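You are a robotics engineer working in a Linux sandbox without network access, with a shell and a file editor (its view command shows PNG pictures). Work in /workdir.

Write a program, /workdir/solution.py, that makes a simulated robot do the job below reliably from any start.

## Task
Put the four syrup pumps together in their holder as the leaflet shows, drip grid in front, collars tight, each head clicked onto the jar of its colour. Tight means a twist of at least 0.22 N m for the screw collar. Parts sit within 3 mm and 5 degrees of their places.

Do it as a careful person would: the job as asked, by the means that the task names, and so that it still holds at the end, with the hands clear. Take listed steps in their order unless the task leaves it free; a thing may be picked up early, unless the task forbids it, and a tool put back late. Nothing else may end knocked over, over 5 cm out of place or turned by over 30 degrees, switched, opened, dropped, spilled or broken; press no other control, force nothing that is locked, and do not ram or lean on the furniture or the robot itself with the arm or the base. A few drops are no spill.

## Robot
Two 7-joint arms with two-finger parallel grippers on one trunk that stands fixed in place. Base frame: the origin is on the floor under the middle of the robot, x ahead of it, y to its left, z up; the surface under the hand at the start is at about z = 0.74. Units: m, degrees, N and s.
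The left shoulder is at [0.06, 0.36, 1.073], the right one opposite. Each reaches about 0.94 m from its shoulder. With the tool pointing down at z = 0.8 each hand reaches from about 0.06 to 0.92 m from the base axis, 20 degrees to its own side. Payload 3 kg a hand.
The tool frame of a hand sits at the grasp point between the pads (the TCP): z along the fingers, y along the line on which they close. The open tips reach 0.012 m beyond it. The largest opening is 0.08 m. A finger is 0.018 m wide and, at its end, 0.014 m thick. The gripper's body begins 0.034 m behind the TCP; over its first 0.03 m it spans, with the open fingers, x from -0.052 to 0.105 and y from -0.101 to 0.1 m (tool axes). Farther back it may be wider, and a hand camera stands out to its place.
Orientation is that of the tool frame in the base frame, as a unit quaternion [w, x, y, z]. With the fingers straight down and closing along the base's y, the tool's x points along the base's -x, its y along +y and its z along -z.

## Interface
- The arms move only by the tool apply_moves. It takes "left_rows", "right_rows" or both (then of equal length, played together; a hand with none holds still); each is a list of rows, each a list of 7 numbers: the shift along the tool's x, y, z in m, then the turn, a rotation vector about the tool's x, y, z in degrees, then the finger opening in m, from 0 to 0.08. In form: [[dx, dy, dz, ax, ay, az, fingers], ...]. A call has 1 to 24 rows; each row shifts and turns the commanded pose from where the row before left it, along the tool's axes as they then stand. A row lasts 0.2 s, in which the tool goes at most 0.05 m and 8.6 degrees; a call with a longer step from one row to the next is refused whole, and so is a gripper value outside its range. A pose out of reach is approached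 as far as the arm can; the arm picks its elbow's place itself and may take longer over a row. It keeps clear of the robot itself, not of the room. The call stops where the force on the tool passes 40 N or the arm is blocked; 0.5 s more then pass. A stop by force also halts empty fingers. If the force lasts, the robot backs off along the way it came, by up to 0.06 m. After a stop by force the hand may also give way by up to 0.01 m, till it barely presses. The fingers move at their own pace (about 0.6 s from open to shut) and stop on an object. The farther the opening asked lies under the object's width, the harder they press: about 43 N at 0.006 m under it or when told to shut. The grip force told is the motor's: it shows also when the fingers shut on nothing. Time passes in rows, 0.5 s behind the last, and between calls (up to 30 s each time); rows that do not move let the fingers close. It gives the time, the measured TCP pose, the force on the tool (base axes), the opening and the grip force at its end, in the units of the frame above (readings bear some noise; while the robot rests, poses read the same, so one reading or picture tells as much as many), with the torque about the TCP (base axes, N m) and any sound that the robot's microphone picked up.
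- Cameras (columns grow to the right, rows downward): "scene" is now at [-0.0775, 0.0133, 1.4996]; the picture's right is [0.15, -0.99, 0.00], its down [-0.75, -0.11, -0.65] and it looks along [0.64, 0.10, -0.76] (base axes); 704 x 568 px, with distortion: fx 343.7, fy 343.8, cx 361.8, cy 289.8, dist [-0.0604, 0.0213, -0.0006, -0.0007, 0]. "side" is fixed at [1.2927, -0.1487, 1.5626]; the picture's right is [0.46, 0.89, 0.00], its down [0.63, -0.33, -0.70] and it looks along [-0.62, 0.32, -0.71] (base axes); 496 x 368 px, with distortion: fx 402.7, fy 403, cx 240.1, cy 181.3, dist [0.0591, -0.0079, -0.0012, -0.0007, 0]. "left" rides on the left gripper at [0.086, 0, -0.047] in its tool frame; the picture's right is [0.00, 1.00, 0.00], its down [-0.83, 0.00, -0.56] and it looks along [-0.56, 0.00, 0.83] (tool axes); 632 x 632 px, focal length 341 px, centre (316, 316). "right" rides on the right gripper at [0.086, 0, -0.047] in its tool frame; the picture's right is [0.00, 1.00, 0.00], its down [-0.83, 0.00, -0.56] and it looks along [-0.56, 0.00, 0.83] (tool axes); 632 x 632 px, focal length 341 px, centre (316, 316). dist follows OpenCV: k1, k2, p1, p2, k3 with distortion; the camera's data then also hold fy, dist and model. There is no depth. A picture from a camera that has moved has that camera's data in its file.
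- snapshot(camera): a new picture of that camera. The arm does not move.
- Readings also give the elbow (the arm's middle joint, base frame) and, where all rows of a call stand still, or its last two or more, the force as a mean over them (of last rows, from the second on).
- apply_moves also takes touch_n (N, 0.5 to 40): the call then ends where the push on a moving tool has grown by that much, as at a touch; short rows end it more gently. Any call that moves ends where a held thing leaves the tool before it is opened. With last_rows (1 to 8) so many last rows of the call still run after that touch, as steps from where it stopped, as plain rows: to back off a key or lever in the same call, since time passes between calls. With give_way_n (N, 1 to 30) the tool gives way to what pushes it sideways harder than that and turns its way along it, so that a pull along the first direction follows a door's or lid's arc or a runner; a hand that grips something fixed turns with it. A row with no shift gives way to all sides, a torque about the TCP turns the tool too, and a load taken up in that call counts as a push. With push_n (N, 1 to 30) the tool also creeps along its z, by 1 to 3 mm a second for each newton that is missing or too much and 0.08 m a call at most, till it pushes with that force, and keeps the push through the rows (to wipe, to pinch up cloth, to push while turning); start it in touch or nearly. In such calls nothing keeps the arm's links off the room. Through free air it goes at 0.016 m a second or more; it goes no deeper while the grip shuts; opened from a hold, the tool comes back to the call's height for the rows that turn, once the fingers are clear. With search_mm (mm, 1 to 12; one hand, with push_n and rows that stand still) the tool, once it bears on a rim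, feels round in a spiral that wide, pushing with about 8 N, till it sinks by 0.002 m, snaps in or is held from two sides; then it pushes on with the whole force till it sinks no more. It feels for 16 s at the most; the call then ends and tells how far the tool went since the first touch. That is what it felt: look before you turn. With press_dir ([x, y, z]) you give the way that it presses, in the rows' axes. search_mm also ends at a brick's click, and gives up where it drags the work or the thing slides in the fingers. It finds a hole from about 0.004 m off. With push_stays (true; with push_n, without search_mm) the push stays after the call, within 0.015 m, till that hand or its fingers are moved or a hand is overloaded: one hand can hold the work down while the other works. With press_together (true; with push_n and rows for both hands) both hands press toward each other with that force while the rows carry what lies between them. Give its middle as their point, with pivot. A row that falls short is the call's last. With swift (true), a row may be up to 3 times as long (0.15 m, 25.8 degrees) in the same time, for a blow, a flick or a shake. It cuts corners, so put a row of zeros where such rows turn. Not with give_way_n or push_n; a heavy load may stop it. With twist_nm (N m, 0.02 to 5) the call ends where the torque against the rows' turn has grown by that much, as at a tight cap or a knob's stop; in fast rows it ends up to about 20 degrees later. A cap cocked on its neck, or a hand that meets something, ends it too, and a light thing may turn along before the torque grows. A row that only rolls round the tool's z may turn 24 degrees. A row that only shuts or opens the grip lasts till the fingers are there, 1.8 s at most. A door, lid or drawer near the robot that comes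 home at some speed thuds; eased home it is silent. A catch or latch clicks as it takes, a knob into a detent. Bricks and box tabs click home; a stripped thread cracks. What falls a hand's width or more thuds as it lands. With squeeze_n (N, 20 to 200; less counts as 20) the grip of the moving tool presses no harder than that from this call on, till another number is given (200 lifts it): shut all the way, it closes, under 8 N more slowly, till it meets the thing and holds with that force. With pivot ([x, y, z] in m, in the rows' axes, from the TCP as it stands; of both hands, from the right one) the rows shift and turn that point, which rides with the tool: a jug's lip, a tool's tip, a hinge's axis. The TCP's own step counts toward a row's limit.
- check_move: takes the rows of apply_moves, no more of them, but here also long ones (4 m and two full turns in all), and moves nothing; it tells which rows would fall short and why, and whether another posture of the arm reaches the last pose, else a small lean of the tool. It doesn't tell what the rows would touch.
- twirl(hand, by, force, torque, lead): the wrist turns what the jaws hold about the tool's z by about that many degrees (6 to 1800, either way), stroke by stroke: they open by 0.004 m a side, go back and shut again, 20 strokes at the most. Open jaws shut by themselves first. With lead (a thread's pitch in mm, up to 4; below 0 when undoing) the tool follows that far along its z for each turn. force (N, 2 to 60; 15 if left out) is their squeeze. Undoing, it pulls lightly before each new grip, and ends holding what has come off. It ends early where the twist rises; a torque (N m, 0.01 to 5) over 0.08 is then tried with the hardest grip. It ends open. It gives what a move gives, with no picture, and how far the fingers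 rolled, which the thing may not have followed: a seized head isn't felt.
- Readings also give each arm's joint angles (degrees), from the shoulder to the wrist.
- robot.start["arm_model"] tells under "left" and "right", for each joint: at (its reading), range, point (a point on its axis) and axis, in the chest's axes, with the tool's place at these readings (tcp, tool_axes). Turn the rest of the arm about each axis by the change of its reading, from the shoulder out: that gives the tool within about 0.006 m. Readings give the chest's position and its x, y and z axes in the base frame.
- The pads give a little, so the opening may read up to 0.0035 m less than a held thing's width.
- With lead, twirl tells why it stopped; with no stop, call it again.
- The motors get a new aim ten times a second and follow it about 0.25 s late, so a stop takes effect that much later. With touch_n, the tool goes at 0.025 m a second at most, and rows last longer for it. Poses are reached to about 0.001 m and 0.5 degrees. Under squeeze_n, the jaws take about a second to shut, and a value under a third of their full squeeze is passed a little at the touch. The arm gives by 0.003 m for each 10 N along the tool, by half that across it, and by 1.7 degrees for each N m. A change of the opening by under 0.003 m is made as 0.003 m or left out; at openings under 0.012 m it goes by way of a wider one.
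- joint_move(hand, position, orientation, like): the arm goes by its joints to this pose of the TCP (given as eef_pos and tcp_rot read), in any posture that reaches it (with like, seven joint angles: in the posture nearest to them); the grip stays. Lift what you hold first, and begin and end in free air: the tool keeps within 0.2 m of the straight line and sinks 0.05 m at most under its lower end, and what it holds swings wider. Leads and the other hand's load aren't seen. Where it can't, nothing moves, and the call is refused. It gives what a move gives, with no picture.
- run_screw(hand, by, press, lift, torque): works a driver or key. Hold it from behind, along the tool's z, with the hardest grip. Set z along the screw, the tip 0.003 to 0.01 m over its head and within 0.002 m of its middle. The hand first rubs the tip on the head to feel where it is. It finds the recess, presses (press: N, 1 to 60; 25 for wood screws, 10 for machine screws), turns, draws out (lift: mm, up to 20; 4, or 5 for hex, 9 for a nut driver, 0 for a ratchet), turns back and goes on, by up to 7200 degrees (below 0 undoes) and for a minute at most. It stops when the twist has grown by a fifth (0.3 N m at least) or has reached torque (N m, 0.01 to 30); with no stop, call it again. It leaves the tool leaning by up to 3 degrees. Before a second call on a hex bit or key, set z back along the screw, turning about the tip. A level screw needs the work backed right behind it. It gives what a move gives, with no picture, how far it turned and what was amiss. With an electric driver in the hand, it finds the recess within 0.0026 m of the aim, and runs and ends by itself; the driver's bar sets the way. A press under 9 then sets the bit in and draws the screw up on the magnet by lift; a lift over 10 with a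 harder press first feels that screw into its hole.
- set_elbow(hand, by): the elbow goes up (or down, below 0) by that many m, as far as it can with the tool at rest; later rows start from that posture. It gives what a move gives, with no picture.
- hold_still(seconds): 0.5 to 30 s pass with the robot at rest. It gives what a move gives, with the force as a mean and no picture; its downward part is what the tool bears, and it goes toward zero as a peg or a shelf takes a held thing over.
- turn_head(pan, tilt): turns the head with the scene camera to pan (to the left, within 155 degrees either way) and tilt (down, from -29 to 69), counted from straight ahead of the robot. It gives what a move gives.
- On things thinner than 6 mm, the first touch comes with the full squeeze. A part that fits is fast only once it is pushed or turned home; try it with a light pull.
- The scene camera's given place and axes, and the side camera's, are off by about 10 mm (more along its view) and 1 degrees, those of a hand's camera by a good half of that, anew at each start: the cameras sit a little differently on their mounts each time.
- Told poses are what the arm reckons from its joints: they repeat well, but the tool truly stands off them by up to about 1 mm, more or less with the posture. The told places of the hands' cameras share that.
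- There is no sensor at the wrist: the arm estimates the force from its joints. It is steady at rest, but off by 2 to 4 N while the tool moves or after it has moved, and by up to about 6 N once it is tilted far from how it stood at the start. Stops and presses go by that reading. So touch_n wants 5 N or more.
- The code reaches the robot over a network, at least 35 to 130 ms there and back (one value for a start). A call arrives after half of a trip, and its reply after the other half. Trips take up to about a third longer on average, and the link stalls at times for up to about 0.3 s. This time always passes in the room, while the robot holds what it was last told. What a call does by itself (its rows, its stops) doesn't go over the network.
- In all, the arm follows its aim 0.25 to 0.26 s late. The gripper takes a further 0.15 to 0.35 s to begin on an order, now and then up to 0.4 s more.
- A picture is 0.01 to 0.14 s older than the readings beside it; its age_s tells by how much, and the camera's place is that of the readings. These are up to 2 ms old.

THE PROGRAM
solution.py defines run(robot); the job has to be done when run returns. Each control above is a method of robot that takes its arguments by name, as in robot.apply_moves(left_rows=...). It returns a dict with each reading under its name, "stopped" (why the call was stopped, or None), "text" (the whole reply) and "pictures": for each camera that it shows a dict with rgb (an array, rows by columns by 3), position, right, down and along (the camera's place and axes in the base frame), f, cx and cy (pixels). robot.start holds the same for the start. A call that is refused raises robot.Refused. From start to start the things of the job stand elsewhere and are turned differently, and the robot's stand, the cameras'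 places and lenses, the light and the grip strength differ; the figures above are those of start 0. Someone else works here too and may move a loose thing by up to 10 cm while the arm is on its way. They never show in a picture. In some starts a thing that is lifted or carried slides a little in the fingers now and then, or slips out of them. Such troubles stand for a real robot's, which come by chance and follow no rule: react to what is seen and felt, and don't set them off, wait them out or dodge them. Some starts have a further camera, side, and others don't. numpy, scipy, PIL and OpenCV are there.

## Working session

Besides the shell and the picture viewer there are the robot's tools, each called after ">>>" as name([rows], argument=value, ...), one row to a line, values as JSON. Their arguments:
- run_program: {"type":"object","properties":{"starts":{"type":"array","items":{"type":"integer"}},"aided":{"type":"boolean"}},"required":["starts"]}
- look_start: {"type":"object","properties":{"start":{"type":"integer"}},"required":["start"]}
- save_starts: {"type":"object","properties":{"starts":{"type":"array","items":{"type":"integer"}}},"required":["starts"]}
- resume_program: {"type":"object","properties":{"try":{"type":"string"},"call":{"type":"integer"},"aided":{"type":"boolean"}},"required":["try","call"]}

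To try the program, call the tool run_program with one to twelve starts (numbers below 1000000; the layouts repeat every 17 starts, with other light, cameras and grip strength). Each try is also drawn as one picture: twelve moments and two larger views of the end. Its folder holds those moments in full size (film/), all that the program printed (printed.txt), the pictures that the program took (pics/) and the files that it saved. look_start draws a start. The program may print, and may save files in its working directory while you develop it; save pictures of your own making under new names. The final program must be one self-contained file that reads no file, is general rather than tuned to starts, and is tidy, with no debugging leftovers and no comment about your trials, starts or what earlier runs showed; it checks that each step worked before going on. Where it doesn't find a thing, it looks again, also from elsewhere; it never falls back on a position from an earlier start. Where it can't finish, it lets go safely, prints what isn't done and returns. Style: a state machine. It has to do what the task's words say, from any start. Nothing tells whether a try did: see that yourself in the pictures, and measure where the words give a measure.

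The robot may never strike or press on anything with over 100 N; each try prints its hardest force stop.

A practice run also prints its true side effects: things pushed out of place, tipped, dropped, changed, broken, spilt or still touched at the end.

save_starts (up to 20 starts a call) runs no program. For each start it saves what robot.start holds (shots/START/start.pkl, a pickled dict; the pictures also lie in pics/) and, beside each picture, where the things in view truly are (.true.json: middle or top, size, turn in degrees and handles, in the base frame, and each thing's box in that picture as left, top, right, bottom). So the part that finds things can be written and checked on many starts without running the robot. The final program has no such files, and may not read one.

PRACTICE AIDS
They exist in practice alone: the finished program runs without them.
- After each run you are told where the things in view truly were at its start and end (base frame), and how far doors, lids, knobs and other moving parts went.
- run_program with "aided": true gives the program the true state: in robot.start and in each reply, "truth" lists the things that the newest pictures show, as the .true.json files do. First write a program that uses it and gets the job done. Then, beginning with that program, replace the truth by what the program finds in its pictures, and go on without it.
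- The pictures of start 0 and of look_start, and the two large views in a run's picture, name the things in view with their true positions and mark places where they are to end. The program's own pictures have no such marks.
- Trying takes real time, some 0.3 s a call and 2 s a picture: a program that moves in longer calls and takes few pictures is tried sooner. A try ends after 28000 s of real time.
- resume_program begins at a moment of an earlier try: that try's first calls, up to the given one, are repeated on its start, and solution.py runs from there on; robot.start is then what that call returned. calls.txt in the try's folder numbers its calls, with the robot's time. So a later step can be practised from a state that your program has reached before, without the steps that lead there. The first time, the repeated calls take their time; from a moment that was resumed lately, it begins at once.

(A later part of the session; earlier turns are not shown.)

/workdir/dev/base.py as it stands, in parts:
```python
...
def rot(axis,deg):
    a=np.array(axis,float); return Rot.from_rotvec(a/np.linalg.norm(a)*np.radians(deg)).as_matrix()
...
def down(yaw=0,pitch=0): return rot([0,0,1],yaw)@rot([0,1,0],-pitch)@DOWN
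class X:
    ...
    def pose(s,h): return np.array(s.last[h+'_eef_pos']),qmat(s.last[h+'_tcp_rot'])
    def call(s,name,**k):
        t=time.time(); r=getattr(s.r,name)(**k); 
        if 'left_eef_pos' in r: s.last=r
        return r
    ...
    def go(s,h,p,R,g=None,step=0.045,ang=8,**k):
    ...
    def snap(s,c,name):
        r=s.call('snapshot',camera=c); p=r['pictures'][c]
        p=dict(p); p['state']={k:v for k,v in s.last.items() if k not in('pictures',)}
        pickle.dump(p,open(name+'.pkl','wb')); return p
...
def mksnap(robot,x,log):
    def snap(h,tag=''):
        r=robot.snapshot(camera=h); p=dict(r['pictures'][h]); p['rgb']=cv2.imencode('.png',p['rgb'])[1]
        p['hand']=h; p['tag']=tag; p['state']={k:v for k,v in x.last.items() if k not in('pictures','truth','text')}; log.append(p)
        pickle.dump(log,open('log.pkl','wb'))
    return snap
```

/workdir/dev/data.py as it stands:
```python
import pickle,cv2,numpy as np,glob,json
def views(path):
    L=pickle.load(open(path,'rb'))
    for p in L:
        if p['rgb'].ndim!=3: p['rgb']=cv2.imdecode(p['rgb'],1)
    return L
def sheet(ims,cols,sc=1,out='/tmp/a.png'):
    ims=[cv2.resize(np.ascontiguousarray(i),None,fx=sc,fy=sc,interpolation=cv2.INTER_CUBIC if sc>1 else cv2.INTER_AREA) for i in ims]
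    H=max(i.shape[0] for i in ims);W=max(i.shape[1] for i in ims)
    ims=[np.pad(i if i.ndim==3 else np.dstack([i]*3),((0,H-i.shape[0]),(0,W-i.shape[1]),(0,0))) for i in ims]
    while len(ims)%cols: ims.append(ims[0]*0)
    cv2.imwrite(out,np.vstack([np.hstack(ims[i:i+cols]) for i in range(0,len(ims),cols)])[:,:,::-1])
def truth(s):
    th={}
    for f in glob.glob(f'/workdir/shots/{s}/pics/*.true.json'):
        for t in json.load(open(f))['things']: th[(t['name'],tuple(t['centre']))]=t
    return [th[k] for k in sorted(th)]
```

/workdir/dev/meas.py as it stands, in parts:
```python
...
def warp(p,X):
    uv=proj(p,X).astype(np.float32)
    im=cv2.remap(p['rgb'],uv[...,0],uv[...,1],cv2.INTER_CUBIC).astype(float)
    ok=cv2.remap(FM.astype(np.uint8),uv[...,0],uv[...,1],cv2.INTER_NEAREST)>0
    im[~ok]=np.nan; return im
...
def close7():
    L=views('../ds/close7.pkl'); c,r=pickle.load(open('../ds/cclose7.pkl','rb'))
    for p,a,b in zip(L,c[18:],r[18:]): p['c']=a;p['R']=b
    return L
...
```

View /tmp/a.png

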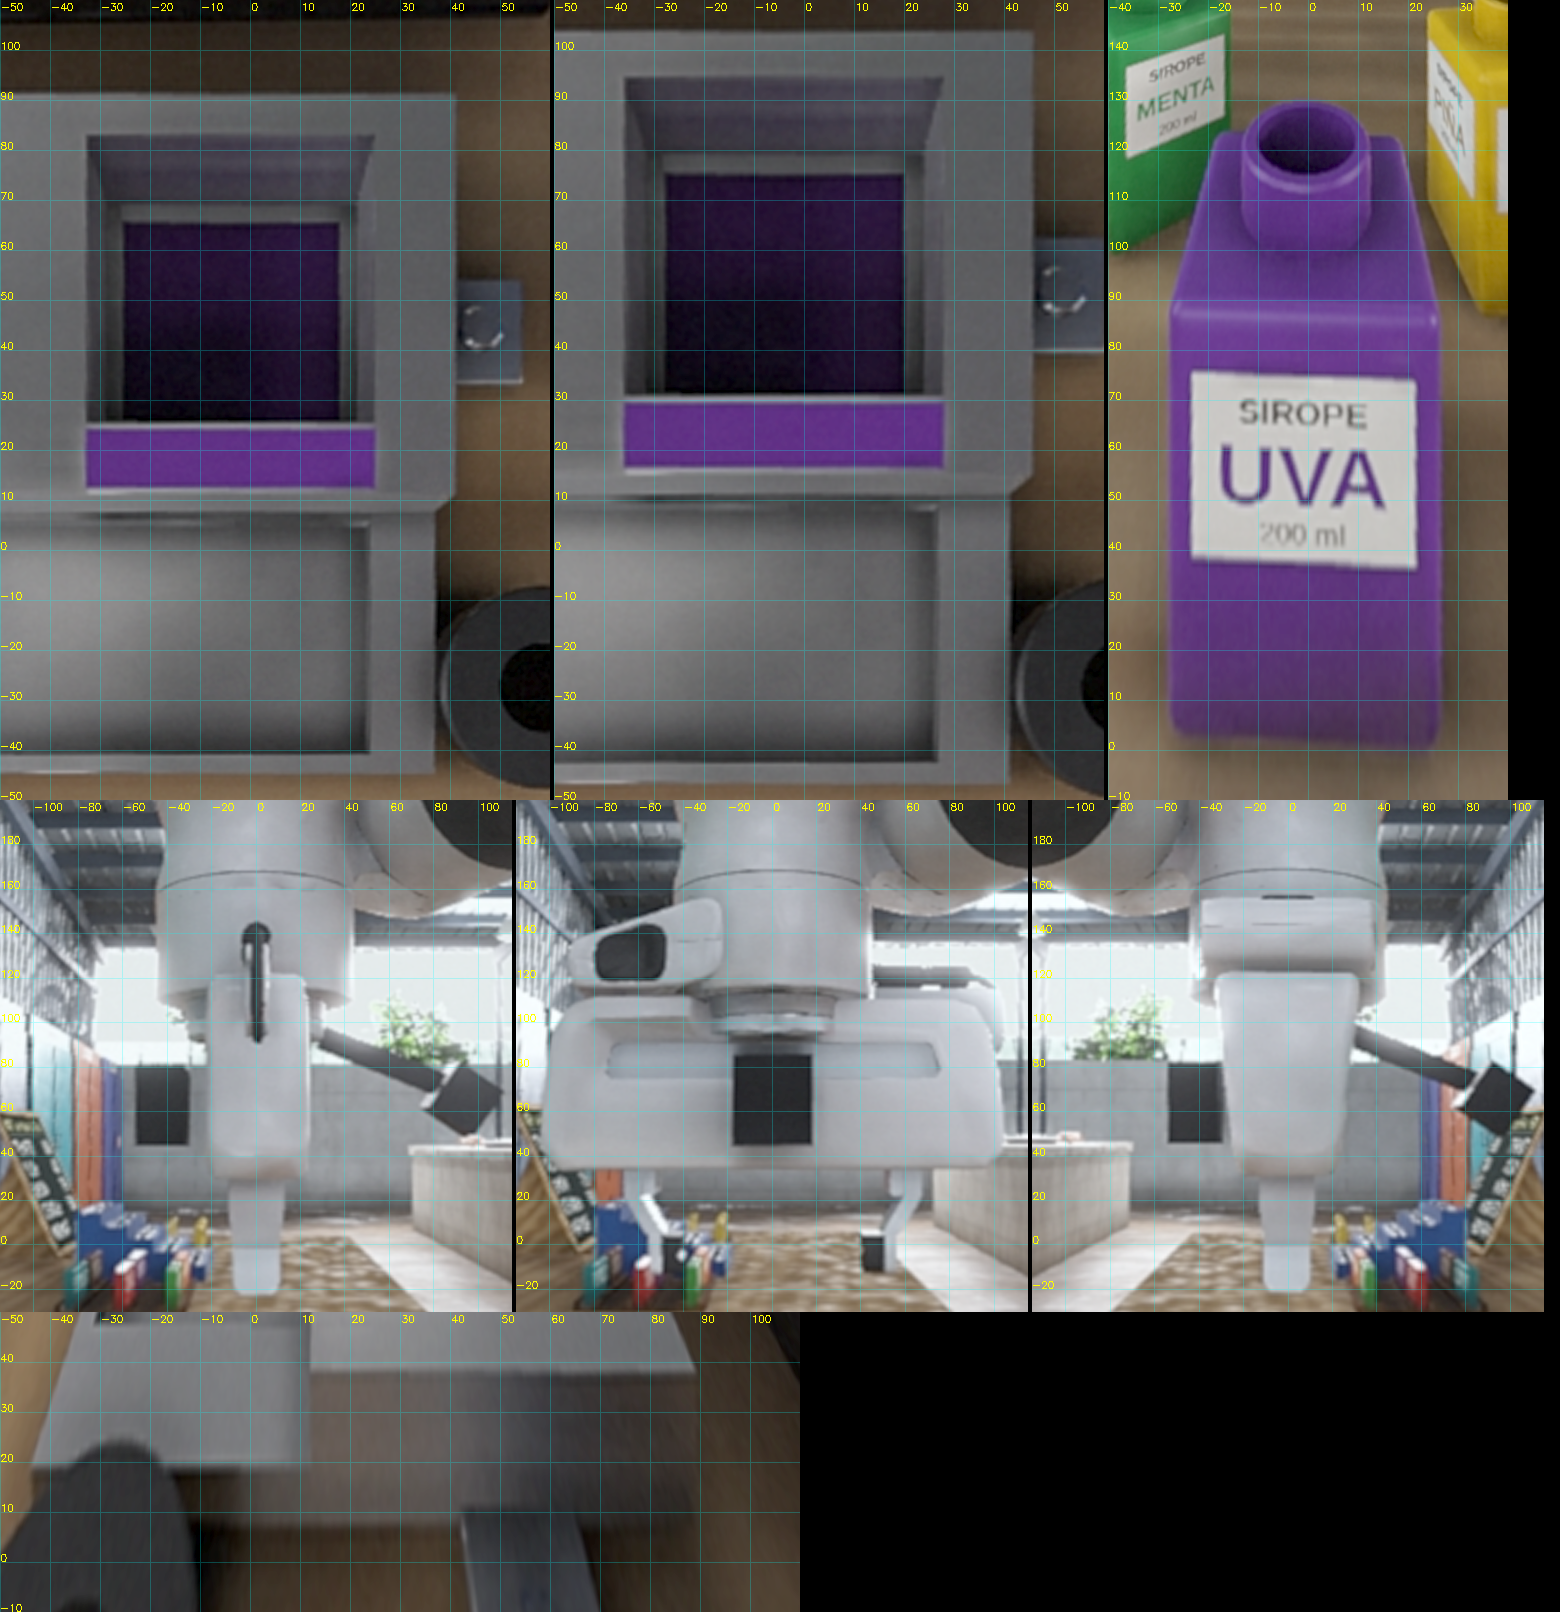

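```bash
cd /workdir/dev; python3 -W ignore -c "
from meas import *
L=close7()
for k,y in((5,-0.0859),(7,0.1841),(7,0.0941)):
    p=L[k]
    for nm,u,c in (('x',[1,0,0],[0.654,y,0.772]),('y',[0,1,0],[0.6185,y,0.772])):
        s=np.arange(-0.045,0.045,0.0001); w=np.arange(-0.004,0.004,0.0005)
        X=np.array(c)+s[:,None,None]*np.array(u)+w[None,:,None]*np.cross([0,0,1],u)
        pr=warp(p,X).mean(1); g=np.linalg.norm(np.gradient(pr,axis=0),axis=1); g=np.nan_to_num(g)
        from scipy.signal import find_peaks
        i,_=find_peaks(g,height=1.5,distance=12); print(k,y,nm,(s[i]*1e3).round(1))
sheet([L[19]['rgb'][::-1,::-1][60:260,216:416],L[21]['rgb'][::-1,::-1][60:260,166:466],L[11]['rgb'][::-1,::-1][30:230,20:220]],3,1.8)
"
cat > e4.py <<'EOF'
def T(p,R=np.eye(3)):
    M=np.eye(4); M[:3,:3]=R; M[:3,3]=p; return M
def run(robot):
    x=X(robot); log=[]; snap=mksnap(robot,x,log)
    def tr(name,cam='side'):
        r=robot.snapshot(camera=cam)
        print('  ',[(t['centre'],t['yaw'],t['tilt'],t['foot_top_z']) for t in r['truth'] if name in t['name']])
    def grip(h,g,**k):
        x.grip[h]=g; r=x.call('apply_moves',**{h+'_rows':[[0,0,0,0,0,0,g]]},**k); print('grip',r[h+'_opening'],r[h+'_gripper_force'],r['time']); return r
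    def G(h,M,**k): return x.go(h,M[:3,3],M[:3,:3],**k)
    def say(r,h): print('  >',r['stopped'],r[h+'_eef_pos'],r[h+'_force'],r[h+'_ft_torque'],[l for l in r['text'].split('\n') if not l.startswith(('left_','right_','chest','head','time','left j','right j'))])
    x.go('left',[0.5,0.45,1.05],down())
    h='right'
    x.go(h,[0.752,0.006,0.9],down(91),0.066); x.go(h,[0.752,0.006,0.765],down(91)); grip(h,0)
    x.go(h,[0.752,0.006,0.80],down(91)); snap(h); tr('grid')
    x.go(h,[0.583,0.049,0.80],down(90)); snap(h);tr('grid')
    say(x.go(h,[0.583,0.049,0.780],down(90),touch_n=6),h); snap(h); tr('grid')
    say(x.go(h,[0.583,0.049,0.785],down(90)),h);
    say(grip(h,0.06),h); x.go(h,[0.583,0.049,0.88],down(90)); snap(h); tr('grid')
    x.go(h,[0.5,-0.25,1.0],down(0),0.08)
    h='left'
    x.go(h,[0.684,0.404,0.95],down(-2),0.05); x.go(h,[0.684,0.404,0.845],down(-2)); grip(h,0)
    x.go(h,[0.684,0.404,0.90],down(-2)); say(x.call('hold_still',seconds=1),h); snap(h); tr('grape')
    x.go(h,[0.654,0.004,0.90],down(0)); snap(h); tr('grape')
    x.go(h,[0.6555,0.004,0.885],down(0))
    say(x.go(h,[0.6555,0.004,0.845],down(0),touch_n=6),h); tr('grape')
    say(x.call('apply_moves',left_rows=[[0,0,0,0,0,0,0]]*3,push_n=10,search_mm=4),h); tr('grape'); snap(h)
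    grip(h,0.05); x.go(h,[0.654,0.004,0.95],down(0)); tr('grape')
    x.go(h,[0.55,0.35,1.0],down(0))
EOF
cat base.py e4.py > ../solution.py
```

```text
5 -0.0859 x [-42.6 -41.4 -30.7 -28.5  10.1  11.4  15.1  29.2  37.3]
5 -0.0859 y [-29.   28.9  30.5]
7 0.1841 x [-41.3 -29.7 -28.5 -26.9  11.9  15.2]
7 0.1841 y [-28.9  28.9  42.6  44. ]
7 0.0941 x [-42.1 -40.4 -31.  -29.3 -28.1  11.7  15.5  29.1  37.5]
7 0.0941 y [-29.1  27.8  29. ]
```

View /tmp/a.png

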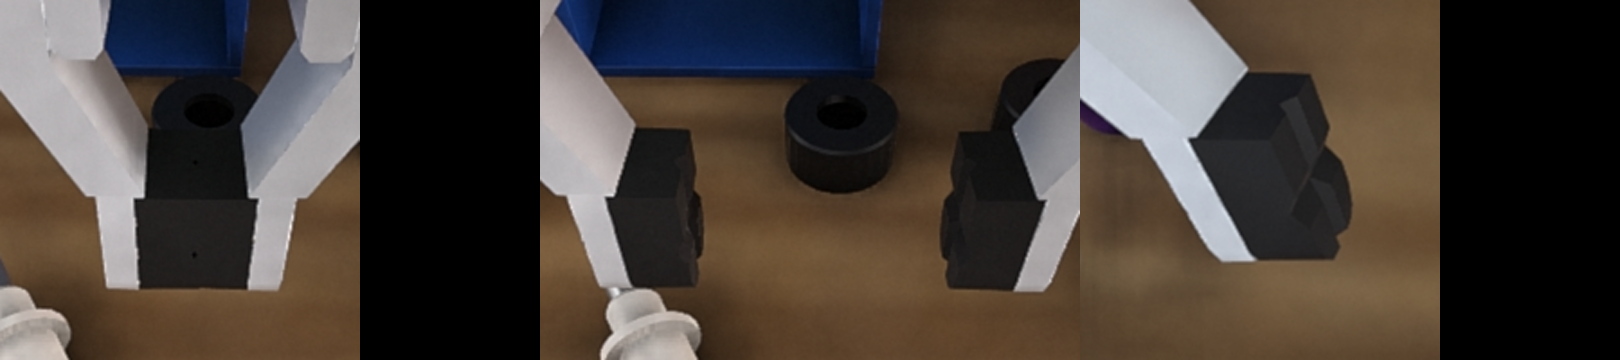

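>>> run_program(starts=[7], aided=true)

```text
start 7: the program ran to its end; ended at 53 s after 39 calls; force stops 3, the hardest at 49 N; side effects: none; picture: runs/009_start7/film.png
truly, at the start (base frame, m): drip grid middle [0.752, 0.006, 0.75], turned -89.0 degrees; strawberry syrup jar middle [0.79, 0.235, 0.792], turned 72.0 degrees; pump body middle [0.49, 0.014, 0.752], turned 167.0 degrees; pineapple syrup jar middle [0.77, 0.318, 0.792], turned -83.0 degrees; pump body middle [0.467, -0.26, 0.752], turned 116.0 degrees; mint syrup jar middle [0.801, 0.475, 0.792], turned -53.0 degrees; pump body middle [0.833, -0.025, 0.752], turned -17.0 degrees; grape syrup jar middle [0.684, 0.404, 0.792], turned -92.0 degrees; pump body middle [0.828, -0.31, 0.752], turned 17.0 degrees; screw collar middle [0.573, -0.152, 0.749], turned 69.0 degrees; red pump head middle [0.474, 0.289, 0.754], turned -54.0 degrees; screw collar middle [0.593, -0.309, 0.749], turned 27.0 degrees; yellow pump head middle [0.464, 0.447, 0.754], turned -63.0 degrees; screw collar middle [0.524, -0.433, 0.749], turned 147.0 degrees; green pump head middle [0.628, 0.295, 0.754], turned -81.0 degrees; screw collar middle [0.605, -0.393, 0.749], turned -89.0 degrees
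truly, at the end (base frame, m): drip grid middle [0.585, 0.049, 0.758], turned -89.0 degrees; strawberry syrup jar middle [0.79, 0.235, 0.792], turned 72.0 degrees; pump body middle [0.49, 0.014, 0.752], turned 167.0 degrees; pineapple syrup jar middle [0.77, 0.318, 0.792], turned -83.0 degrees; pump body middle [0.467, -0.26, 0.752], turned 116.0 degrees; mint syrup jar middle [0.801, 0.475, 0.792], turned -53.0 degrees; pump body middle [0.833, -0.025, 0.752], turned -17.0 degrees; grape syrup jar middle [0.683, 0.411, 0.792], turned -105.0 degrees; pump body middle [0.828, -0.31, 0.753], turned 17.0 degrees; screw collar middle [0.573, -0.152, 0.749], turned 69.0 degrees; red pump head middle [0.474, 0.289, 0.754], turned -54.0 degrees; screw collar middle [0.593, -0.309, 0.749], turned 27.0 degrees; yellow pump head middle [0.464, 0.447, 0.754], turned -63.0 degrees; screw collar middle [0.524, -0.433, 0.749], turned 147.0 degrees; green pump head middle [0.628, 0.295, 0.754], turned -81.0 degrees; screw collar middle [0.605, -0.393, 0.749], turned -89.0 degrees
grip 0.0498 23.5 7.5
   [([0.752, 0.006, 0.785], -90.0, 1, [0.774, 0.796])]
   [([0.583, 0.049, 0.786], -91.0, 0, [0.775, 0.797])]
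stopped stopped in row 1 (right hand): the force on the tool passed its limit at 40 N (the readings are from after the stop); the commanded pose is now the measured one
  > stopped in row 1 (right hand): the force on the tool passed its limit at 40 N (the readings are from after the stop); the commanded pose is now the measured one [0.5831, 0.0493, 0.784] [-1.2, -0.7, -0.3] [-0.02, -0.25, 0.07] ['stops so far: 1, the hardest at 40 N', 'stopped in row 1 (right hand): the force on the tool passed its limit at 40 N (the readings are from after the stop); the commanded pose is now the measured one']
   [([0.583, 0.049, 0.769], -91.0, 0, [0.758, 0.78])]
  > None [0.5827, 0.0492, 0.7845] [-0.9, -0.9, -1.0] [0.02, -0.24, 0.06] ['stops so far: 1, the hardest at 40 N']
grip 0.0597 0.1 14.1
  > None [0.5828, 0.0492, 0.7846] [-1.0, -0.8, 0.3] [0.0, -0.24, 0.06] ['stops so far: 1, the hardest at 40 N']
   [([0.585, 0.049, 0.758], -89.0, 1, [0.744, 0.772])]
grip 0.0315 24.3 24.1
stopped stopped in row 2 (left hand): the held thing left the tool; the commanded pose is now the measured one
  > None [0.6836, 0.4041, 0.9006] [-1.3, 1.4, -1.1] [-0.17, -0.12, 0.01] ['stops so far: 1, the hardest at 40 N']
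   [([0.683, 0.411, 0.792], -105.0, 0, [0.74, 0.844])]
   [([0.683, 0.411, 0.792], -105.0, 0, [0.74, 0.844])]
  > None [0.6552, 0.0034, 0.8447] [-0.3, 1.3, -0.1] [-0.11, 0.0, 0.03] ['stops so far: 1, the hardest at 40 N']
   [([0.683, 0.411, 0.792], -105.0, 0, [0.74, 0.844])]
  > None [0.6548, 0.0039, 0.7648] [0.0, 0.0, -0.8] [0.02, 0.11, 0.13] ['stops so far: 1, the hardest at 40 N']
   [([0.683, 0.411, 0.792], -105.0, 0, [0.74, 0.844])]
grip 0.0255 0.0 51.1
stopped stopped in row 2 (left hand): the force on the tool passed its limit at 49 N (the readings are from after the stop); the commanded pose is now the measured one
   [([0.683, 0.411, 0.792], -105.0, 0, [0.74, 0.844])]
stopped stopped in row 2 (left hand): the force on the tool passed its limit at 48 N (the readings are from after the stop); the commanded pose is now the measured one
```

```bash
cd /workdir/dev; cat > xh.py <<'EOF'
def T(p,R=np.eye(3)):
    M=np.eye(4); M[:3,:3]=R; M[:3,3]=p; return M
def tools(robot):
    x=X(robot); log=[]; snap=mksnap(robot,x,log)
    def tr(name,cam='side',near=None):
        r=robot.snapshot(camera=cam)
        L=[(t['centre'],t['yaw'],t['tilt'],t['foot_top_z']) for t in r['truth'] if name in t['name']]
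        if near is not None: L=sorted(L,key=lambda t:np.linalg.norm(np.array(t[0])[:2]-near[:2]))[:1]
        print('  ',name,L); return L
    def grip(h,g,**k):
        x.grip[h]=g; r=x.call('apply_moves',**{h+'_rows':[[0,0,0,0,0,0,g]]},**k); print('grip',r[h+'_opening'],r[h+'_gripper_force'],r['time']); return r
    def say(r,h): print('  >',r['time'],r[h+'_eef_pos'],r[h+'_force'],r[h+'_ft_torque'],r[h+'_opening'],r[h+'_joint angles'][-1],[l for l in r['text'].split('\n') if not l.startswith(('left_','right_','chest','head','time','left j','right j','stops so'))])
    return x,snap,tr,grip,say
EOF
cat > e5.py <<'EOF'
def run(robot):
    x,snap,tr,grip,say=tools(robot)
    x.go('right',[0.5,-0.35,1.05],down())
    h='left'; J=np.array([0.654,-0.0859])
    x.go(h,[0.684,0.404,0.95],down(-2),0.05); x.go(h,[0.684,0.404,0.8445],down(-2)); grip(h,0)
    say(x.go(h,[0.684,0.404,0.90],down(-2),step=0.02),h); say(x.call('hold_still',seconds=1),h); snap(h); tr('grape')
    if x.last['left_opening']<0.02: return
    x.go(h,[*J,0.90],down(0)); snap(h); tr('grape')
    x.go(h,[J[0]+0.0015,J[1],0.882],down(0))
    say(x.go(h,[J[0]+0.0015,J[1],0.865],down(0),touch_n=6,step=0.002),h); tr('grape')
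    say(x.call('apply_moves',left_rows=[[0,0,0,0,0,0,0]]*3,push_n=10,search_mm=4),h); tr('grape'); snap(h)
    grip(h,0.05); p,R=x.pose(h); x.go(h,p+[0,0,0.1],R); tr('grape')
    x.go(h,[0.5,0.4,1.0],down(0))
    h='right'
    ax=rot([0,0,1],26)@rot([0,1,0],-7)@[1,0,0]; P=np.array([0.467,-0.26,0.7522])+0.058*ax; R=down(26,-38)
    x.go(h,P-0.1*R[:,2],R,0.04); x.go(h,P,R); snap(h); grip(h,0); snap(h)
    say(x.go(h,P+[0,0,0.04],R,step=0.02),h); tr('body',near=P)
    x.go(h,P+[0,0,0.2],R); R=down(26,45); say(x.go(h,[*J,1.0],R),h); print(x.last['right_joint angles']); L=tr('body',near=J); snap(h)
    say(x.go(h,[*J,0.93],R,step=0.02),h); snap(h)
    say(x.go(h,[*J,0.882],R,step=0.003,touch_n=6),h); snap(h);tr('body',near=J)
    grip(h,0.04); p,R=x.pose(h); x.go(h,p-0.06*R[:,2],R); tr('body',near=J); snap(h)
    x.go(h,[0.55,-0.3,0.95],down())
EOF
cat base.py xh.py e5.py > ../solution.py
```

```text
(no output)
```

>>> run_program(starts=[24], aided=true)

```text
start 24: the program ran to its end; ended at 59 s after 42 calls; force stops 0; side effects: none; picture: runs/010_start24/film.png
truly, at the start (base frame, m): drip grid middle [0.752, 0.006, 0.75], turned -89.0 degrees; strawberry syrup jar middle [0.79, 0.235, 0.792], turned 72.0 degrees; pump body middle [0.49, 0.014, 0.752], turned 167.0 degrees; pineapple syrup jar middle [0.77, 0.318, 0.792], turned -83.0 degrees; pump body middle [0.467, -0.26, 0.752], turned 116.0 degrees; mint syrup jar middle [0.801, 0.475, 0.792], turned -53.0 degrees; pump body middle [0.833, -0.025, 0.752], turned -17.0 degrees; grape syrup jar middle [0.684, 0.404, 0.792], turned -92.0 degrees; pump body middle [0.828, -0.31, 0.752], turned 17.0 degrees; screw collar middle [0.573, -0.152, 0.749], turned 69.0 degrees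; red pump head middle [0.474, 0.289, 0.754], turned -54.0 degrees; screw collar middle [0.593, -0.309, 0.749], turned 27.0 degrees; yellow pump head middle [0.464, 0.447, 0.754], turned -63.0 degrees; screw collar middle [0.524, -0.433, 0.749], turned 147.0 degrees; green pump head middle [0.628, 0.295, 0.754], turned -81.0 degrees; screw collar middle [0.605, -0.393, 0.749], turned -89.0 degrees
truly, at the end (base frame, m): drip grid middle [0.752, 0.006, 0.75], turned -89.0 degrees; strawberry syrup jar middle [0.79, 0.235, 0.792], turned 72.0 degrees; pump body middle [0.49, 0.014, 0.752], turned 167.0 degrees; pineapple syrup jar middle [0.77, 0.318, 0.792], turned -83.0 degrees; pump body middle [0.587, -0.005, 0.757], turned -173.0 degrees; mint syrup jar middle [0.801, 0.475, 0.792], turned -53.0 degrees; pump body middle [0.833, -0.025, 0.752], turned -17.0 degrees; grape syrup jar middle [0.672, -0.085, 0.798], turned -90.0 degrees; pump body middle [0.828, -0.31, 0.752], turned 17.0 degrees; screw collar middle [0.573, -0.152, 0.749], turned 69.0 degrees; red pump head middle [0.474, 0.289, 0.754], turned -54.0 degrees; screw collar middle [0.593, -0.309, 0.749], turned 27.0 degrees; yellow pump head middle [0.464, 0.447, 0.754], turned -63.0 degrees; screw collar middle [0.524, -0.433, 0.749], turned 147.0 degrees; green pump head middle [0.628, 0.295, 0.754], turned -81.0 degrees; screw collar middle [0.605, -0.393, 0.749], turned -89.0 degrees
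grip 0.0314 32.5 6.5
  > 7.7 [0.6838, 0.4048, 0.9] [-2.2, 1.0, -1.3] [-0.05, -0.27, 0.12] 0.0314 -6.8 []
  > 9.2 [0.6838, 0.4047, 0.9] [-1.9, 0.8, -1.1] [-0.04, -0.23, 0.13] 0.0314 -6.8 []
   grape [([0.685, 0.404, 0.848], -92.0, 1, [0.795, 0.9])]
   grape [([0.655, -0.087, 0.847], -90.0, 0, [0.795, 0.899])]
stopped stopped in row 7 (left hand): the force on the tool changed by as much as was asked; the commanded pose now lies on the row's line, as far along as the tool got
  > 15.2 [0.6559, -0.0858, 0.8764] [-0.8, 0.5, 2.1] [-0.09, -0.06, 0.01] 0.0314 39.9 ["stopped in row 7 (left hand): the force on the tool changed by as much as was asked; the commanded pose now lies on the row's line, as far along as the tool got"]
   grape [([0.657, -0.086, 0.824], -89.0, 0, [0.772, 0.876])]
  > 32.4 [0.6579, -0.082, 0.8705] [-0.7, -2.0, 8.5] [-0.22, -0.14, 0.03] 0.0314 36.7 ['the left tool went since the first touch: [0.0019, 0.0041, -0.0059]']
   grape [([0.648, -0.083, 0.821], -90.0, 15, [0.763, 0.879])]
grip 0.0504 0.1 34.1
   grape [([0.672, -0.085, 0.798], -90.0, 53, [0.744, 0.852])]
grip 0.0118 32.2 42.5
  > 44.0 [0.5197, -0.2349, 0.7995] [-2.6, -1.6, 0.5] [-0.01, -0.34, 0.01] 0.0118 -3.4 []
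   body [([0.468, -0.26, 0.794], 115.0, 84, [0.768, 0.82])]
  > 48.3 [0.6536, -0.0857, 0.9994] [1.0, -0.8, -1.1] [0.1, 0.13, -0.14] 0.0118 3.1 []
[22.2, 15.2, 1.7, 130.8, -4.9, -10.9, 3.1]
   body [([0.653, -0.085, 0.942], 105.0, 1, [0.872, 1.011])]
  > 49.9 [0.6537, -0.0849, 0.9324] [-0.9, -2.9, 5.8] [0.06, 0.52, 0.17] 0.0118 2.9 []
stopped stopped in row 16 (right hand): the force on the tool changed by as much as was asked; the commanded pose now lies on the row's line, as far along as the tool got
  > 53.8 [0.6546, -0.0863, 0.8926] [1.2, 0.2, 1.1] [0.07, 0.42, -0.06] 0.0115 1.4 ["stopped in row 16 (right hand): the force on the tool changed by as much as was asked; the commanded pose now lies on the row's line, as far along as the tool got"]
   body [([0.635, -0.094, 0.838], 100.0, 20, [0.767, 0.91])]
grip 0.0396 0.0 55.1
   body [([0.587, -0.005, 0.757], -173.0, 83, [0.729, 0.785])]
```

```bash
cd /workdir/dev; cat > e5.py <<'EOF'
def run(robot):
    x,snap,tr,grip,say=tools(robot)
    x.go('right',[0.5,-0.35,1.05],down())
    h='left'; J=np.array([0.654,-0.0859])
    x.go(h,[0.684,0.404,0.95],down(-2),0.07); x.go(h,[0.684,0.404,0.818],down(-2)); grip(h,0)
    say(x.go(h,[0.684,0.404,0.875],down(-2),step=0.02),h); snap(h); tr('grape')
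    if x.last['left_opening']<0.02: return
    x.go(h,[0.654,0.2,0.875],down(0));x.go(h,[*J,0.87],down(0)); snap(h); L=tr('grape'); d=np.clip(J-L[0][0][:2],-.001,.001)*0.7
    x.go(h,[*(J+d),0.856],down(0));snap(h)
    say(x.go(h,[*(J+d),0.818],down(0),touch_n=6,step=0.002),h); tr('grape')
    grip(h,0.066); p,R=x.pose(h); x.go(h,p+[0,0,0.1],R); tr('grape')
    x.go(h,[0.5,0.4,1.0],down(0))
    h='right'
    ax=rot([0,0,1],26)@rot([0,1,0],-7)@[1,0,0]; P=np.array([0.467,-0.26,0.7522])+0.058*ax; R=down(26,-38)
    x.go(h,P-0.1*R[:,2],R,0.04); x.go(h,P,R); grip(h,0); snap(h)
    say(x.go(h,P+[0,0,0.04],R,step=0.02),h)
    x.go(h,P+[0,0,0.2],R); R=down(26,45); say(x.go(h,[*J,0.99],R),h); L=tr('body',near=J); snap(h)
    say(x.go(h,[*J,0.93],R,step=0.02),h); snap(h)
    say(x.go(h,[*J,0.880],R,step=0.002,touch_n=6),h); snap(h);tr('body',near=J)
    grip(h,0.04); p,R=x.pose(h); x.go(h,p-0.06*R[:,2],R); tr('body',near=J); snap(h)
    x.go(h,[0.55,-0.3,0.95],down())
    C=np.array([0.593,-0.309])
    x.go(h,[*C,0.80],down(),0.06); x.go(h,[*C,0.759-0.007+0.012],down()); grip(h,0); snap(h)
    x.go(h,[*C,0.80],down(),step=0.02); tr('collar',near=C)
    x.go(h,[*C,0.93],down());  x.go(h,[*J,0.93],down()); snap(h); tr('collar',near=J)
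    say(x.go(h,[*J,0.90],down(),step=0.002,touch_n=6),h); snap(h)
    say(x.go(h,[*J,0.86],down(),step=0.002,touch_n=6),h); snap(h); tr('collar',near=J); tr('body',near=J)
EOF
cat base.py xh.py e5.py > ../solution.py
```

```text
(no output)
```

>>> run_program(starts=[24], aided=true)

```text
start 24: the program ran to its end; ended at 58 s after 54 calls; force stops 2, the hardest at 61 N; side effects: none; picture: runs/011_start24/film.png
truly, at the start (base frame, m): drip grid middle [0.752, 0.006, 0.75], turned -89.0 degrees; strawberry syrup jar middle [0.79, 0.235, 0.792], turned 72.0 degrees; pump body middle [0.49, 0.014, 0.752], turned 167.0 degrees; pineapple syrup jar middle [0.77, 0.318, 0.792], turned -83.0 degrees; pump body middle [0.467, -0.26, 0.752], turned 116.0 degrees; mint syrup jar middle [0.801, 0.475, 0.792], turned -53.0 degrees; pump body middle [0.833, -0.025, 0.752], turned -17.0 degrees; grape syrup jar middle [0.684, 0.404, 0.792], turned -92.0 degrees; pump body middle [0.828, -0.31, 0.752], turned 17.0 degrees; screw collar middle [0.573, -0.152, 0.749], turned 69.0 degrees; red pump head middle [0.474, 0.289, 0.754], turned -54.0 degrees; screw collar middle [0.593, -0.309, 0.749], turned 27.0 degrees; yellow pump head middle [0.464, 0.447, 0.754], turned -63.0 degrees; screw collar middle [0.524, -0.433, 0.749], turned 147.0 degrees; green pump head middle [0.628, 0.295, 0.754], turned -81.0 degrees; screw collar middle [0.605, -0.393, 0.749], turned -89.0 degrees
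truly, at the end (base frame, m): drip grid middle [0.752, 0.006, 0.75], turned -89.0 degrees; strawberry syrup jar middle [0.79, 0.235, 0.792], turned 72.0 degrees; pump body middle [0.455, 0.03, 0.753], turned -12.0 degrees; pineapple syrup jar middle [0.77, 0.318, 0.792], turned -83.0 degrees; pump body middle [0.443, -0.058, 0.753], turned 165.0 degrees; mint syrup jar middle [0.801, 0.475, 0.792], turned -53.0 degrees; pump body middle [0.833, -0.025, 0.752], turned -17.0 degrees; grape syrup jar middle [0.672, -0.086, 0.798], turned -90.0 degrees; screw collar middle [0.573, -0.152, 0.749], turned 69.0 degrees; red pump head middle [0.474, 0.289, 0.754], turned -54.0 degrees; screw collar middle [0.593, -0.309, 0.749], turned 27.0 degrees; yellow pump head middle [0.464, 0.447, 0.754], turned -63.0 degrees; screw collar middle [0.524, -0.433, 0.749], turned 147.0 degrees; green pump head middle [0.628, 0.295, 0.754], turned -81.0 degrees; screw collar middle [0.605, -0.393, 0.749], turned -89.0 degrees; purple pump head middle [0.564, 0.421, 0.754], turned -92.0 degrees
grip 0.0559 31.7 6.7
  > 7.9 [0.6834, 0.4047, 0.8747] [-1.0, 0.9, -0.8] [-0.06, -0.18, -0.01] 0.0559 -6.4 []
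   grape [([0.684, 0.404, 0.849], -91.0, 1, [0.797, 0.902])]
   grape [([0.655, -0.087, 0.845], -90.0, 1, [0.792, 0.897])]
stopped stopped in row 6 (left hand): the force on the tool changed by as much as was asked; the commanded pose now lies on the row's line, as far along as the tool got
  > 14.6 [0.6536, -0.0848, 0.8496] [-0.7, 0.4, 1.5] [-0.05, 0.0, 0.02] 0.0559 39.1 ["stopped in row 6 (left hand): the force on the tool changed by as much as was asked; the commanded pose now lies on the row's line, as far along as the tool got"]
   grape [([0.654, -0.085, 0.824], -90.0, 0, [0.772, 0.876])]
grip 0.066 0.0 15.8
   grape [([0.672, -0.084, 0.798], -90.0, 55, [0.745, 0.85])]
stopped stopped in row 3 (right hand): the force on the tool passed its limit at 40 N (the readings are from after the stop); the commanded pose is now the measured one
grip 0.011 32.0 24.4
  > 25.4 [0.5186, -0.235, 0.7996] [-0.6, -1.1, -2.0] [0.12, 0.02, -0.02] 0.011 -3.0 []
  > 29.6 [0.6541, -0.0871, 0.9903] [-0.6, 0.0, -1.2] [0.02, -0.04, -0.17] 0.011 0.3 []
   body [([0.659, -0.083, 0.928], 107.0, 1, [0.859, 0.997])]
  > 31.1 [0.6545, -0.0844, 0.9307] [-1.1, -0.5, 3.6] [0.14, 0.29, -0.08] 0.011 0.2 []
stopped stopped in row 22 (right hand): the force on the tool changed by as much as was asked; the commanded pose now lies on the row's line, as far along as the tool got
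  > 36.2 [0.6556, -0.0863, 0.8924] [0.1, -0.3, 1.3] [0.06, 0.17, -0.17] 0.0108 -1.0 ["stopped in row 22 (right hand): the force on the tool changed by as much as was asked; the commanded pose now lies on the row's line, as far along as the tool got"]
   body [([0.639, -0.094, 0.836], 103.0, 25, [0.765, 0.907])]
grip 0.0398 0.1 37.3
   body [([0.833, -0.025, 0.752], -17.0, 83, [0.725, 0.78])]
stopped stopped in row 1 (right hand): the force on the tool passed its limit at 61 N (the readings are from after the stop); the commanded pose is now the measured one
grip 0.0 24.9 45.7
   collar [([0.593, -0.309, 0.749], 27.0, 0, [0.74, 0.759])]
   collar [([0.573, -0.152, 0.749], 69.0, 0, [0.74, 0.759])]
  > 53.3 [0.6541, -0.0866, 0.9009] [0.6, -1.9, 0.8] [0.13, 0.09, -0.02] 0.0 29.6 []
  > 58.1 [0.6547, -0.0863, 0.8612] [1.5, -3.0, 0.7] [0.36, 0.22, 0.06] 0.0 30.1 []
   collar [([0.573, -0.152, 0.749], 69.0, 0, [0.74, 0.759])]
   body [([0.833, -0.025, 0.752], -17.0, 83, [0.725, 0.78])]
```

```bash
cd /workdir/dev; cat > e6.py <<'EOF'
def run(robot):
    x,snap,tr,grip,say=tools(robot)
    x.go('right',[0.5,-0.35,1.05],down())
    h='left'
    def err(p,R,tag):
        p1,R1=x.pose(h); print(tag,np.round((p1-p)*1e3,1),np.degrees(Rot.from_matrix(R1@R.T).as_rotvec()).round(2),x.last[h+'_force'])
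    def row(d,n=1,w=(0,0,0)):
        R=x.pose(h)[1]; x.call('apply_moves',left_rows=[[*map(float,R.T@np.array(d)/n),*map(float,R.T@np.array(w)/n),0.08]]*n)
    for P,R in (([0.654,-0.086,0.95],down()),([0.5,0.3,0.9],down(40))):
        P=np.array(P)
        x.go(h,P,R); err(P,R,'arrive')
        x.call('hold_still',seconds=1); err(P,R,'hold')
        row([0,0,0]); err(P,R,'zero')
        for i in range(3): x.go(h,P,R); err(P,R,'corr')
        for i in range(3):
            row([0.0005,0,0]); err(P,R,'+.5x')
        for i in range(3):
            row([-0.0005,0,0]); err(P,R,'-.5x')
        for i in range(3):
            row([0,0.0005,0]); err(P,R,'+.5y')
        for i in range(3):
            row([0,-0.0005,0]); err(P,R,'-.5y')
        for i in range(4):
            row([0,0,-0.004],2); err(P,R,'-4z')
        for i in range(2):
            row([0,0,0.002],1); err(P,R,'+2z')
            row([0,0,-0.002],1); err(P,R,'-2z')
EOF
cat base.py xh.py e6.py > ../solution.py
```

```text
(no output)
```

>>> run_program(starts=[24])

```text
start 24: the program ran to its end; ended at 48 s after 53 calls; force stops 0; side effects: none; picture: runs/012_start24/film.png
truly, at the start (base frame, m): drip grid middle [0.752, 0.006, 0.75], turned -89.0 degrees; strawberry syrup jar middle [0.79, 0.235, 0.792], turned 72.0 degrees; pump body middle [0.49, 0.014, 0.752], turned 167.0 degrees; pineapple syrup jar middle [0.77, 0.318, 0.792], turned -83.0 degrees; pump body middle [0.467, -0.26, 0.752], turned 116.0 degrees; mint syrup jar middle [0.801, 0.475, 0.792], turned -53.0 degrees; pump body middle [0.833, -0.025, 0.752], turned -17.0 degrees; grape syrup jar middle [0.684, 0.404, 0.792], turned -92.0 degrees; pump body middle [0.828, -0.31, 0.752], turned 17.0 degrees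; screw collar middle [0.573, -0.152, 0.749], turned 69.0 degrees; red pump head middle [0.474, 0.289, 0.754], turned -54.0 degrees; screw collar middle [0.593, -0.309, 0.749], turned 27.0 degrees; yellow pump head middle [0.464, 0.447, 0.754], turned -63.0 degrees; screw collar middle [0.524, -0.433, 0.749], turned 147.0 degrees; green pump head middle [0.628, 0.295, 0.754], turned -81.0 degrees; screw collar middle [0.605, -0.393, 0.749], turned -89.0 degrees
truly, at the end (base frame, m): drip grid middle [0.752, 0.006, 0.75], turned -89.0 degrees; strawberry syrup jar middle [0.79, 0.235, 0.792], turned 72.0 degrees; pump body middle [0.49, 0.014, 0.752], turned 167.0 degrees; pineapple syrup jar middle [0.77, 0.318, 0.792], turned -83.0 degrees; pump body middle [0.467, -0.26, 0.752], turned 116.0 degrees; mint syrup jar middle [0.801, 0.475, 0.792], turned -53.0 degrees; pump body middle [0.833, -0.025, 0.752], turned -17.0 degrees; grape syrup jar middle [0.684, 0.404, 0.792], turned -92.0 degrees; pump body middle [0.828, -0.31, 0.752], turned 17.0 degrees; screw collar middle [0.573, -0.152, 0.749], turned 69.0 degrees; red pump head middle [0.474, 0.289, 0.754], turned -54.0 degrees; screw collar middle [0.593, -0.309, 0.749], turned 27.0 degrees; yellow pump head middle [0.464, 0.447, 0.754], turned -63.0 degrees; screw collar middle [0.524, -0.433, 0.749], turned 147.0 degrees; green pump head middle [0.628, 0.295, 0.754], turned -81.0 degrees; screw collar middle [0.605, -0.393, 0.749], turned -89.0 degrees
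 -1.0]
+.5x [1.3 0.4 0.6] [0. 0. 0.] [-1.0, 0.8, -1.0]
+.5x [2.3 0.5 0.7] [0. 0. 0.] [-0.9, 0.9, -0.6]
-.5x [0.9 0.7 0.8] [0. 0. 0.] [-0.5, 0.7, -0.2]
-.5x [0.9 0.7 0.6] [0. 0. 0.] [-0.4, 0.8, -0.3]
-.5x [0.1 0.4 0.8] [0. 0. 0.] [0.2, 0.8, 0.0]
+.5y [0.1 0.5 0.6] [0. 0. 0.] [0.1, 0.6, 0.0]
+.5y [0.3 1.6 0.6] [0. 0. 0.] [-0.2, 0.7, 0.0]
+.5y [0.3 1.6 0.5] [0. 0. 0.] [-0.2, 0.7, -0.1]
-.5y [0.3 1.6 0.5] [0. 0. 0.] [-0.3, 0.9, 0.0]
-.5y [0.1 0.4 0.5] [0. 0. 0.] [-0.4, 1.5, 0.3]
-.5y [0.2 0.4 0.5] [0. 0. 0.] [-0.2, 1.0, 0.2]
-4z [ 0.2  0.5 -3.5] [0. 0. 0.] [-0.5, 1.2, 1.0]
-4z [ 0.3  0.6 -7.4] [0. 0. 0.] [0.2, 0.7, 1.0]
-4z [  0.5   0.4 -11.2] [0. 0. 0.] [-0.1, 0.3, 0.8]
-4z [  0.6   0.4 -15.5] [0. 0. 0.] [-0.1, 0.6, 0.8]
+2z [  0.5   0.2 -13.1] [0. 0. 0.] [-0.5, 0.7, -1.1]
-2z [  0.5   0.2 -15.3] [0. 0. 0.] [-0.2, 0.9, -0.7]
+2z [  0.6   0.1 -13.1] [0. 0. 0.] [-0.4, 0.5, -1.5]
-2z [  0.4   0.4 -15.2] [0. 0. 0.] [-0.3, 0.6, 0.2]
arrive [-0.6 -0.6 -0.3] [-0.07 -0.15 -0.23] [0.4, 0.6, -0.2]
hold [-0.1 -0.6 -0.5] [ 0.04 -0.11  0.13] [0.1, 1.3, -0.3]
zero [-0.1 -0.6 -0.5] [ 0.04 -0.11  0.13] [-0.1, 1.3, -0.1]
corr [-0.1 -0.6 -0.5] [ 0.04 -0.11  0.13] [0.1, 1.2, -0.4]
corr [-0.1  0.8  0.5] [ 0.04 -0.11  0.13] [0.1, 1.1, -1.2]
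corr [-0.1 -0.1  0.4] [ 0.1   0.4  -0.38] [-0.2, 2.0, -0.5]
+.5x [-0.1 -0.1  0.5] [ 0.1   0.4  -0.38] [-0.3, 2.0, -0.5]
+.5x [ 0.9 -0.2  0.3] [ 0.1   0.4  -0.38] [-0.7, 2.2, -0.5]
+.5x [ 0.9 -0.2  0.4] [ 0.1   0.4  -0.38] [-0.7, 1.9, -0.4]
-.5x [ 0.9 -0.2  0.4] [ 0.1   0.4  -0.38] [-0.6, 2.2, -0.5]
-.5x [ 0.9 -0.2  0.4] [ 0.1   0.4  -0.38] [-0.5, 2.3, -0.5]
-.5x [ 0.  -0.3  0.3] [ 0.1   0.4  -0.38] [-0.2, 2.4, -0.5]
+.5y [-0.2  0.9  0.3] [ 0.1   0.4  -0.38] [-0.3, 2.1, -0.4]
+.5y [-0.2  0.8  0.4] [ 0.1   0.4  -0.38] [-0.3, 2.1, -0.6]
+.5y [-0.1  1.7  0.2] [ 0.1   0.4  -0.38] [-0.4, 2.0, -0.5]
-.5y [-0.1  0.6  0.6] [ 0.1   0.4  -0.38] [-0.3, 2.3, -0.6]
-.5y [-0.1  0.7  0.5] [ 0.1   0.4  -0.38] [-0.1, 2.4, -0.4]
-.5y [-0.2 -0.3  0.4] [ 0.1   0.4  -0.38] [-0.6, 2.6, 0.0]
-4z [ 0.1 -0.2 -3.6] [ 0.1   0.4  -0.38] [-0.1, 2.7, 1.4]
-4z [ 0.2 -0.2 -7.8] [ 0.1   0.4  -0.38] [-0.1, 2.5, 1.2]
-4z [  0.3  -0.4 -11.8] [ 0.1   0.4  -0.38] [-0.1, 2.5, 1.2]
-4z [  0.3  -0.2 -15.9] [ 0.1   0.4  -0.38] [-0.8, 2.7, 1.2]
+2z [  0.4  -0.1 -13.6] [ 0.1   0.4  -0.38] [-0.6, 2.7, -0.4]
-2z [  0.3  -0.3 -16. ] [ 0.1   0.4  -0.38] [-0.6, 3.1, 0.2]
+2z [  0.3  -0.2 -14.4] [ 0.1   0.4  -0.38] [-0.9, 2.9, -0.4]
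-2z [  0.4  -0.1 -16.1] [ 0.1   0.4  -0.38] [-0.9, 2.7, 0.2]
```

```bash
cd /workdir; head -30 runs/012_start24/printed.txt
```

```text
arrive [0.5 0.9 0. ] [0.23 0.   0.11] [-1.0, 1.0, -1.1]
hold [ 0.1  0.4 -0.1] [0. 0. 0.] [-0.7, 0.7, -1.0]
zero [ 0.1  0.4 -0.1] [0. 0. 0.] [-0.8, 1.0, -1.3]
corr [ 0.1  0.4 -0.1] [0. 0. 0.] [-0.7, 0.7, -0.9]
corr [ 0.1 -0.6 -0.4] [0. 0. 0.] [-0.5, 1.1, -1.0]
corr [0.1 0.5 0.8] [0. 0. 0.] [-0.5, 0.9, -1.6]
+.5x [1.2 0.5 0.4] [0. 0. 0.] [-1.0, 0.8, -1.0]
+.5x [1.3 0.4 0.6] [0. 0. 0.] [-1.0, 0.8, -1.0]
+.5x [2.3 0.5 0.7] [0. 0. 0.] [-0.9, 0.9, -0.6]
-.5x [0.9 0.7 0.8] [0. 0. 0.] [-0.5, 0.7, -0.2]
-.5x [0.9 0.7 0.6] [0. 0. 0.] [-0.4, 0.8, -0.3]
-.5x [0.1 0.4 0.8] [0. 0. 0.] [0.2, 0.8, 0.0]
+.5y [0.1 0.5 0.6] [0. 0. 0.] [0.1, 0.6, 0.0]
+.5y [0.3 1.6 0.6] [0. 0. 0.] [-0.2, 0.7, 0.0]
+.5y [0.3 1.6 0.5] [0. 0. 0.] [-0.2, 0.7, -0.1]
-.5y [0.3 1.6 0.5] [0. 0. 0.] [-0.3, 0.9, 0.0]
-.5y [0.1 0.4 0.5] [0. 0. 0.] [-0.4, 1.5, 0.3]
-.5y [0.2 0.4 0.5] [0. 0. 0.] [-0.2, 1.0, 0.2]
-4z [ 0.2  0.5 -3.5] [0. 0. 0.] [-0.5, 1.2, 1.0]
-4z [ 0.3  0.6 -7.4] [0. 0. 0.] [0.2, 0.7, 1.0]
-4z [  0.5   0.4 -11.2] [0. 0. 0.] [-0.1, 0.3, 0.8]
-4z [  0.6   0.4 -15.5] [0. 0. 0.] [-0.1, 0.6, 0.8]
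+2z [  0.5   0.2 -13.1] [0. 0. 0.] [-0.5, 0.7, -1.1]
-2z [  0.5   0.2 -15.3] [0. 0. 0.] [-0.2, 0.9, -0.7]
+2z [  0.6   0.1 -13.1] [0. 0. 0.] [-0.4, 0.5, -1.5]
-2z [  0.4   0.4 -15.2] [0. 0. 0.] [-0.3, 0.6, 0.2]
arrive [-0.6 -0.6 -0.3] [-0.07 -0.15 -0.23] [0.4, 0.6, -0.2]
hold [-0.1 -0.6 -0.5] [ 0.04 -0.11  0.13] [0.1, 1.3, -0.3]
zero [-0.1 -0.6 -0.5] [ 0.04 -0.11  0.13] [-0.1, 1.3, -0.1]
corr [-0.1 -0.6 -0.5] [ 0.04 -0.11  0.13] [0.1, 1.2, -0.4]
```

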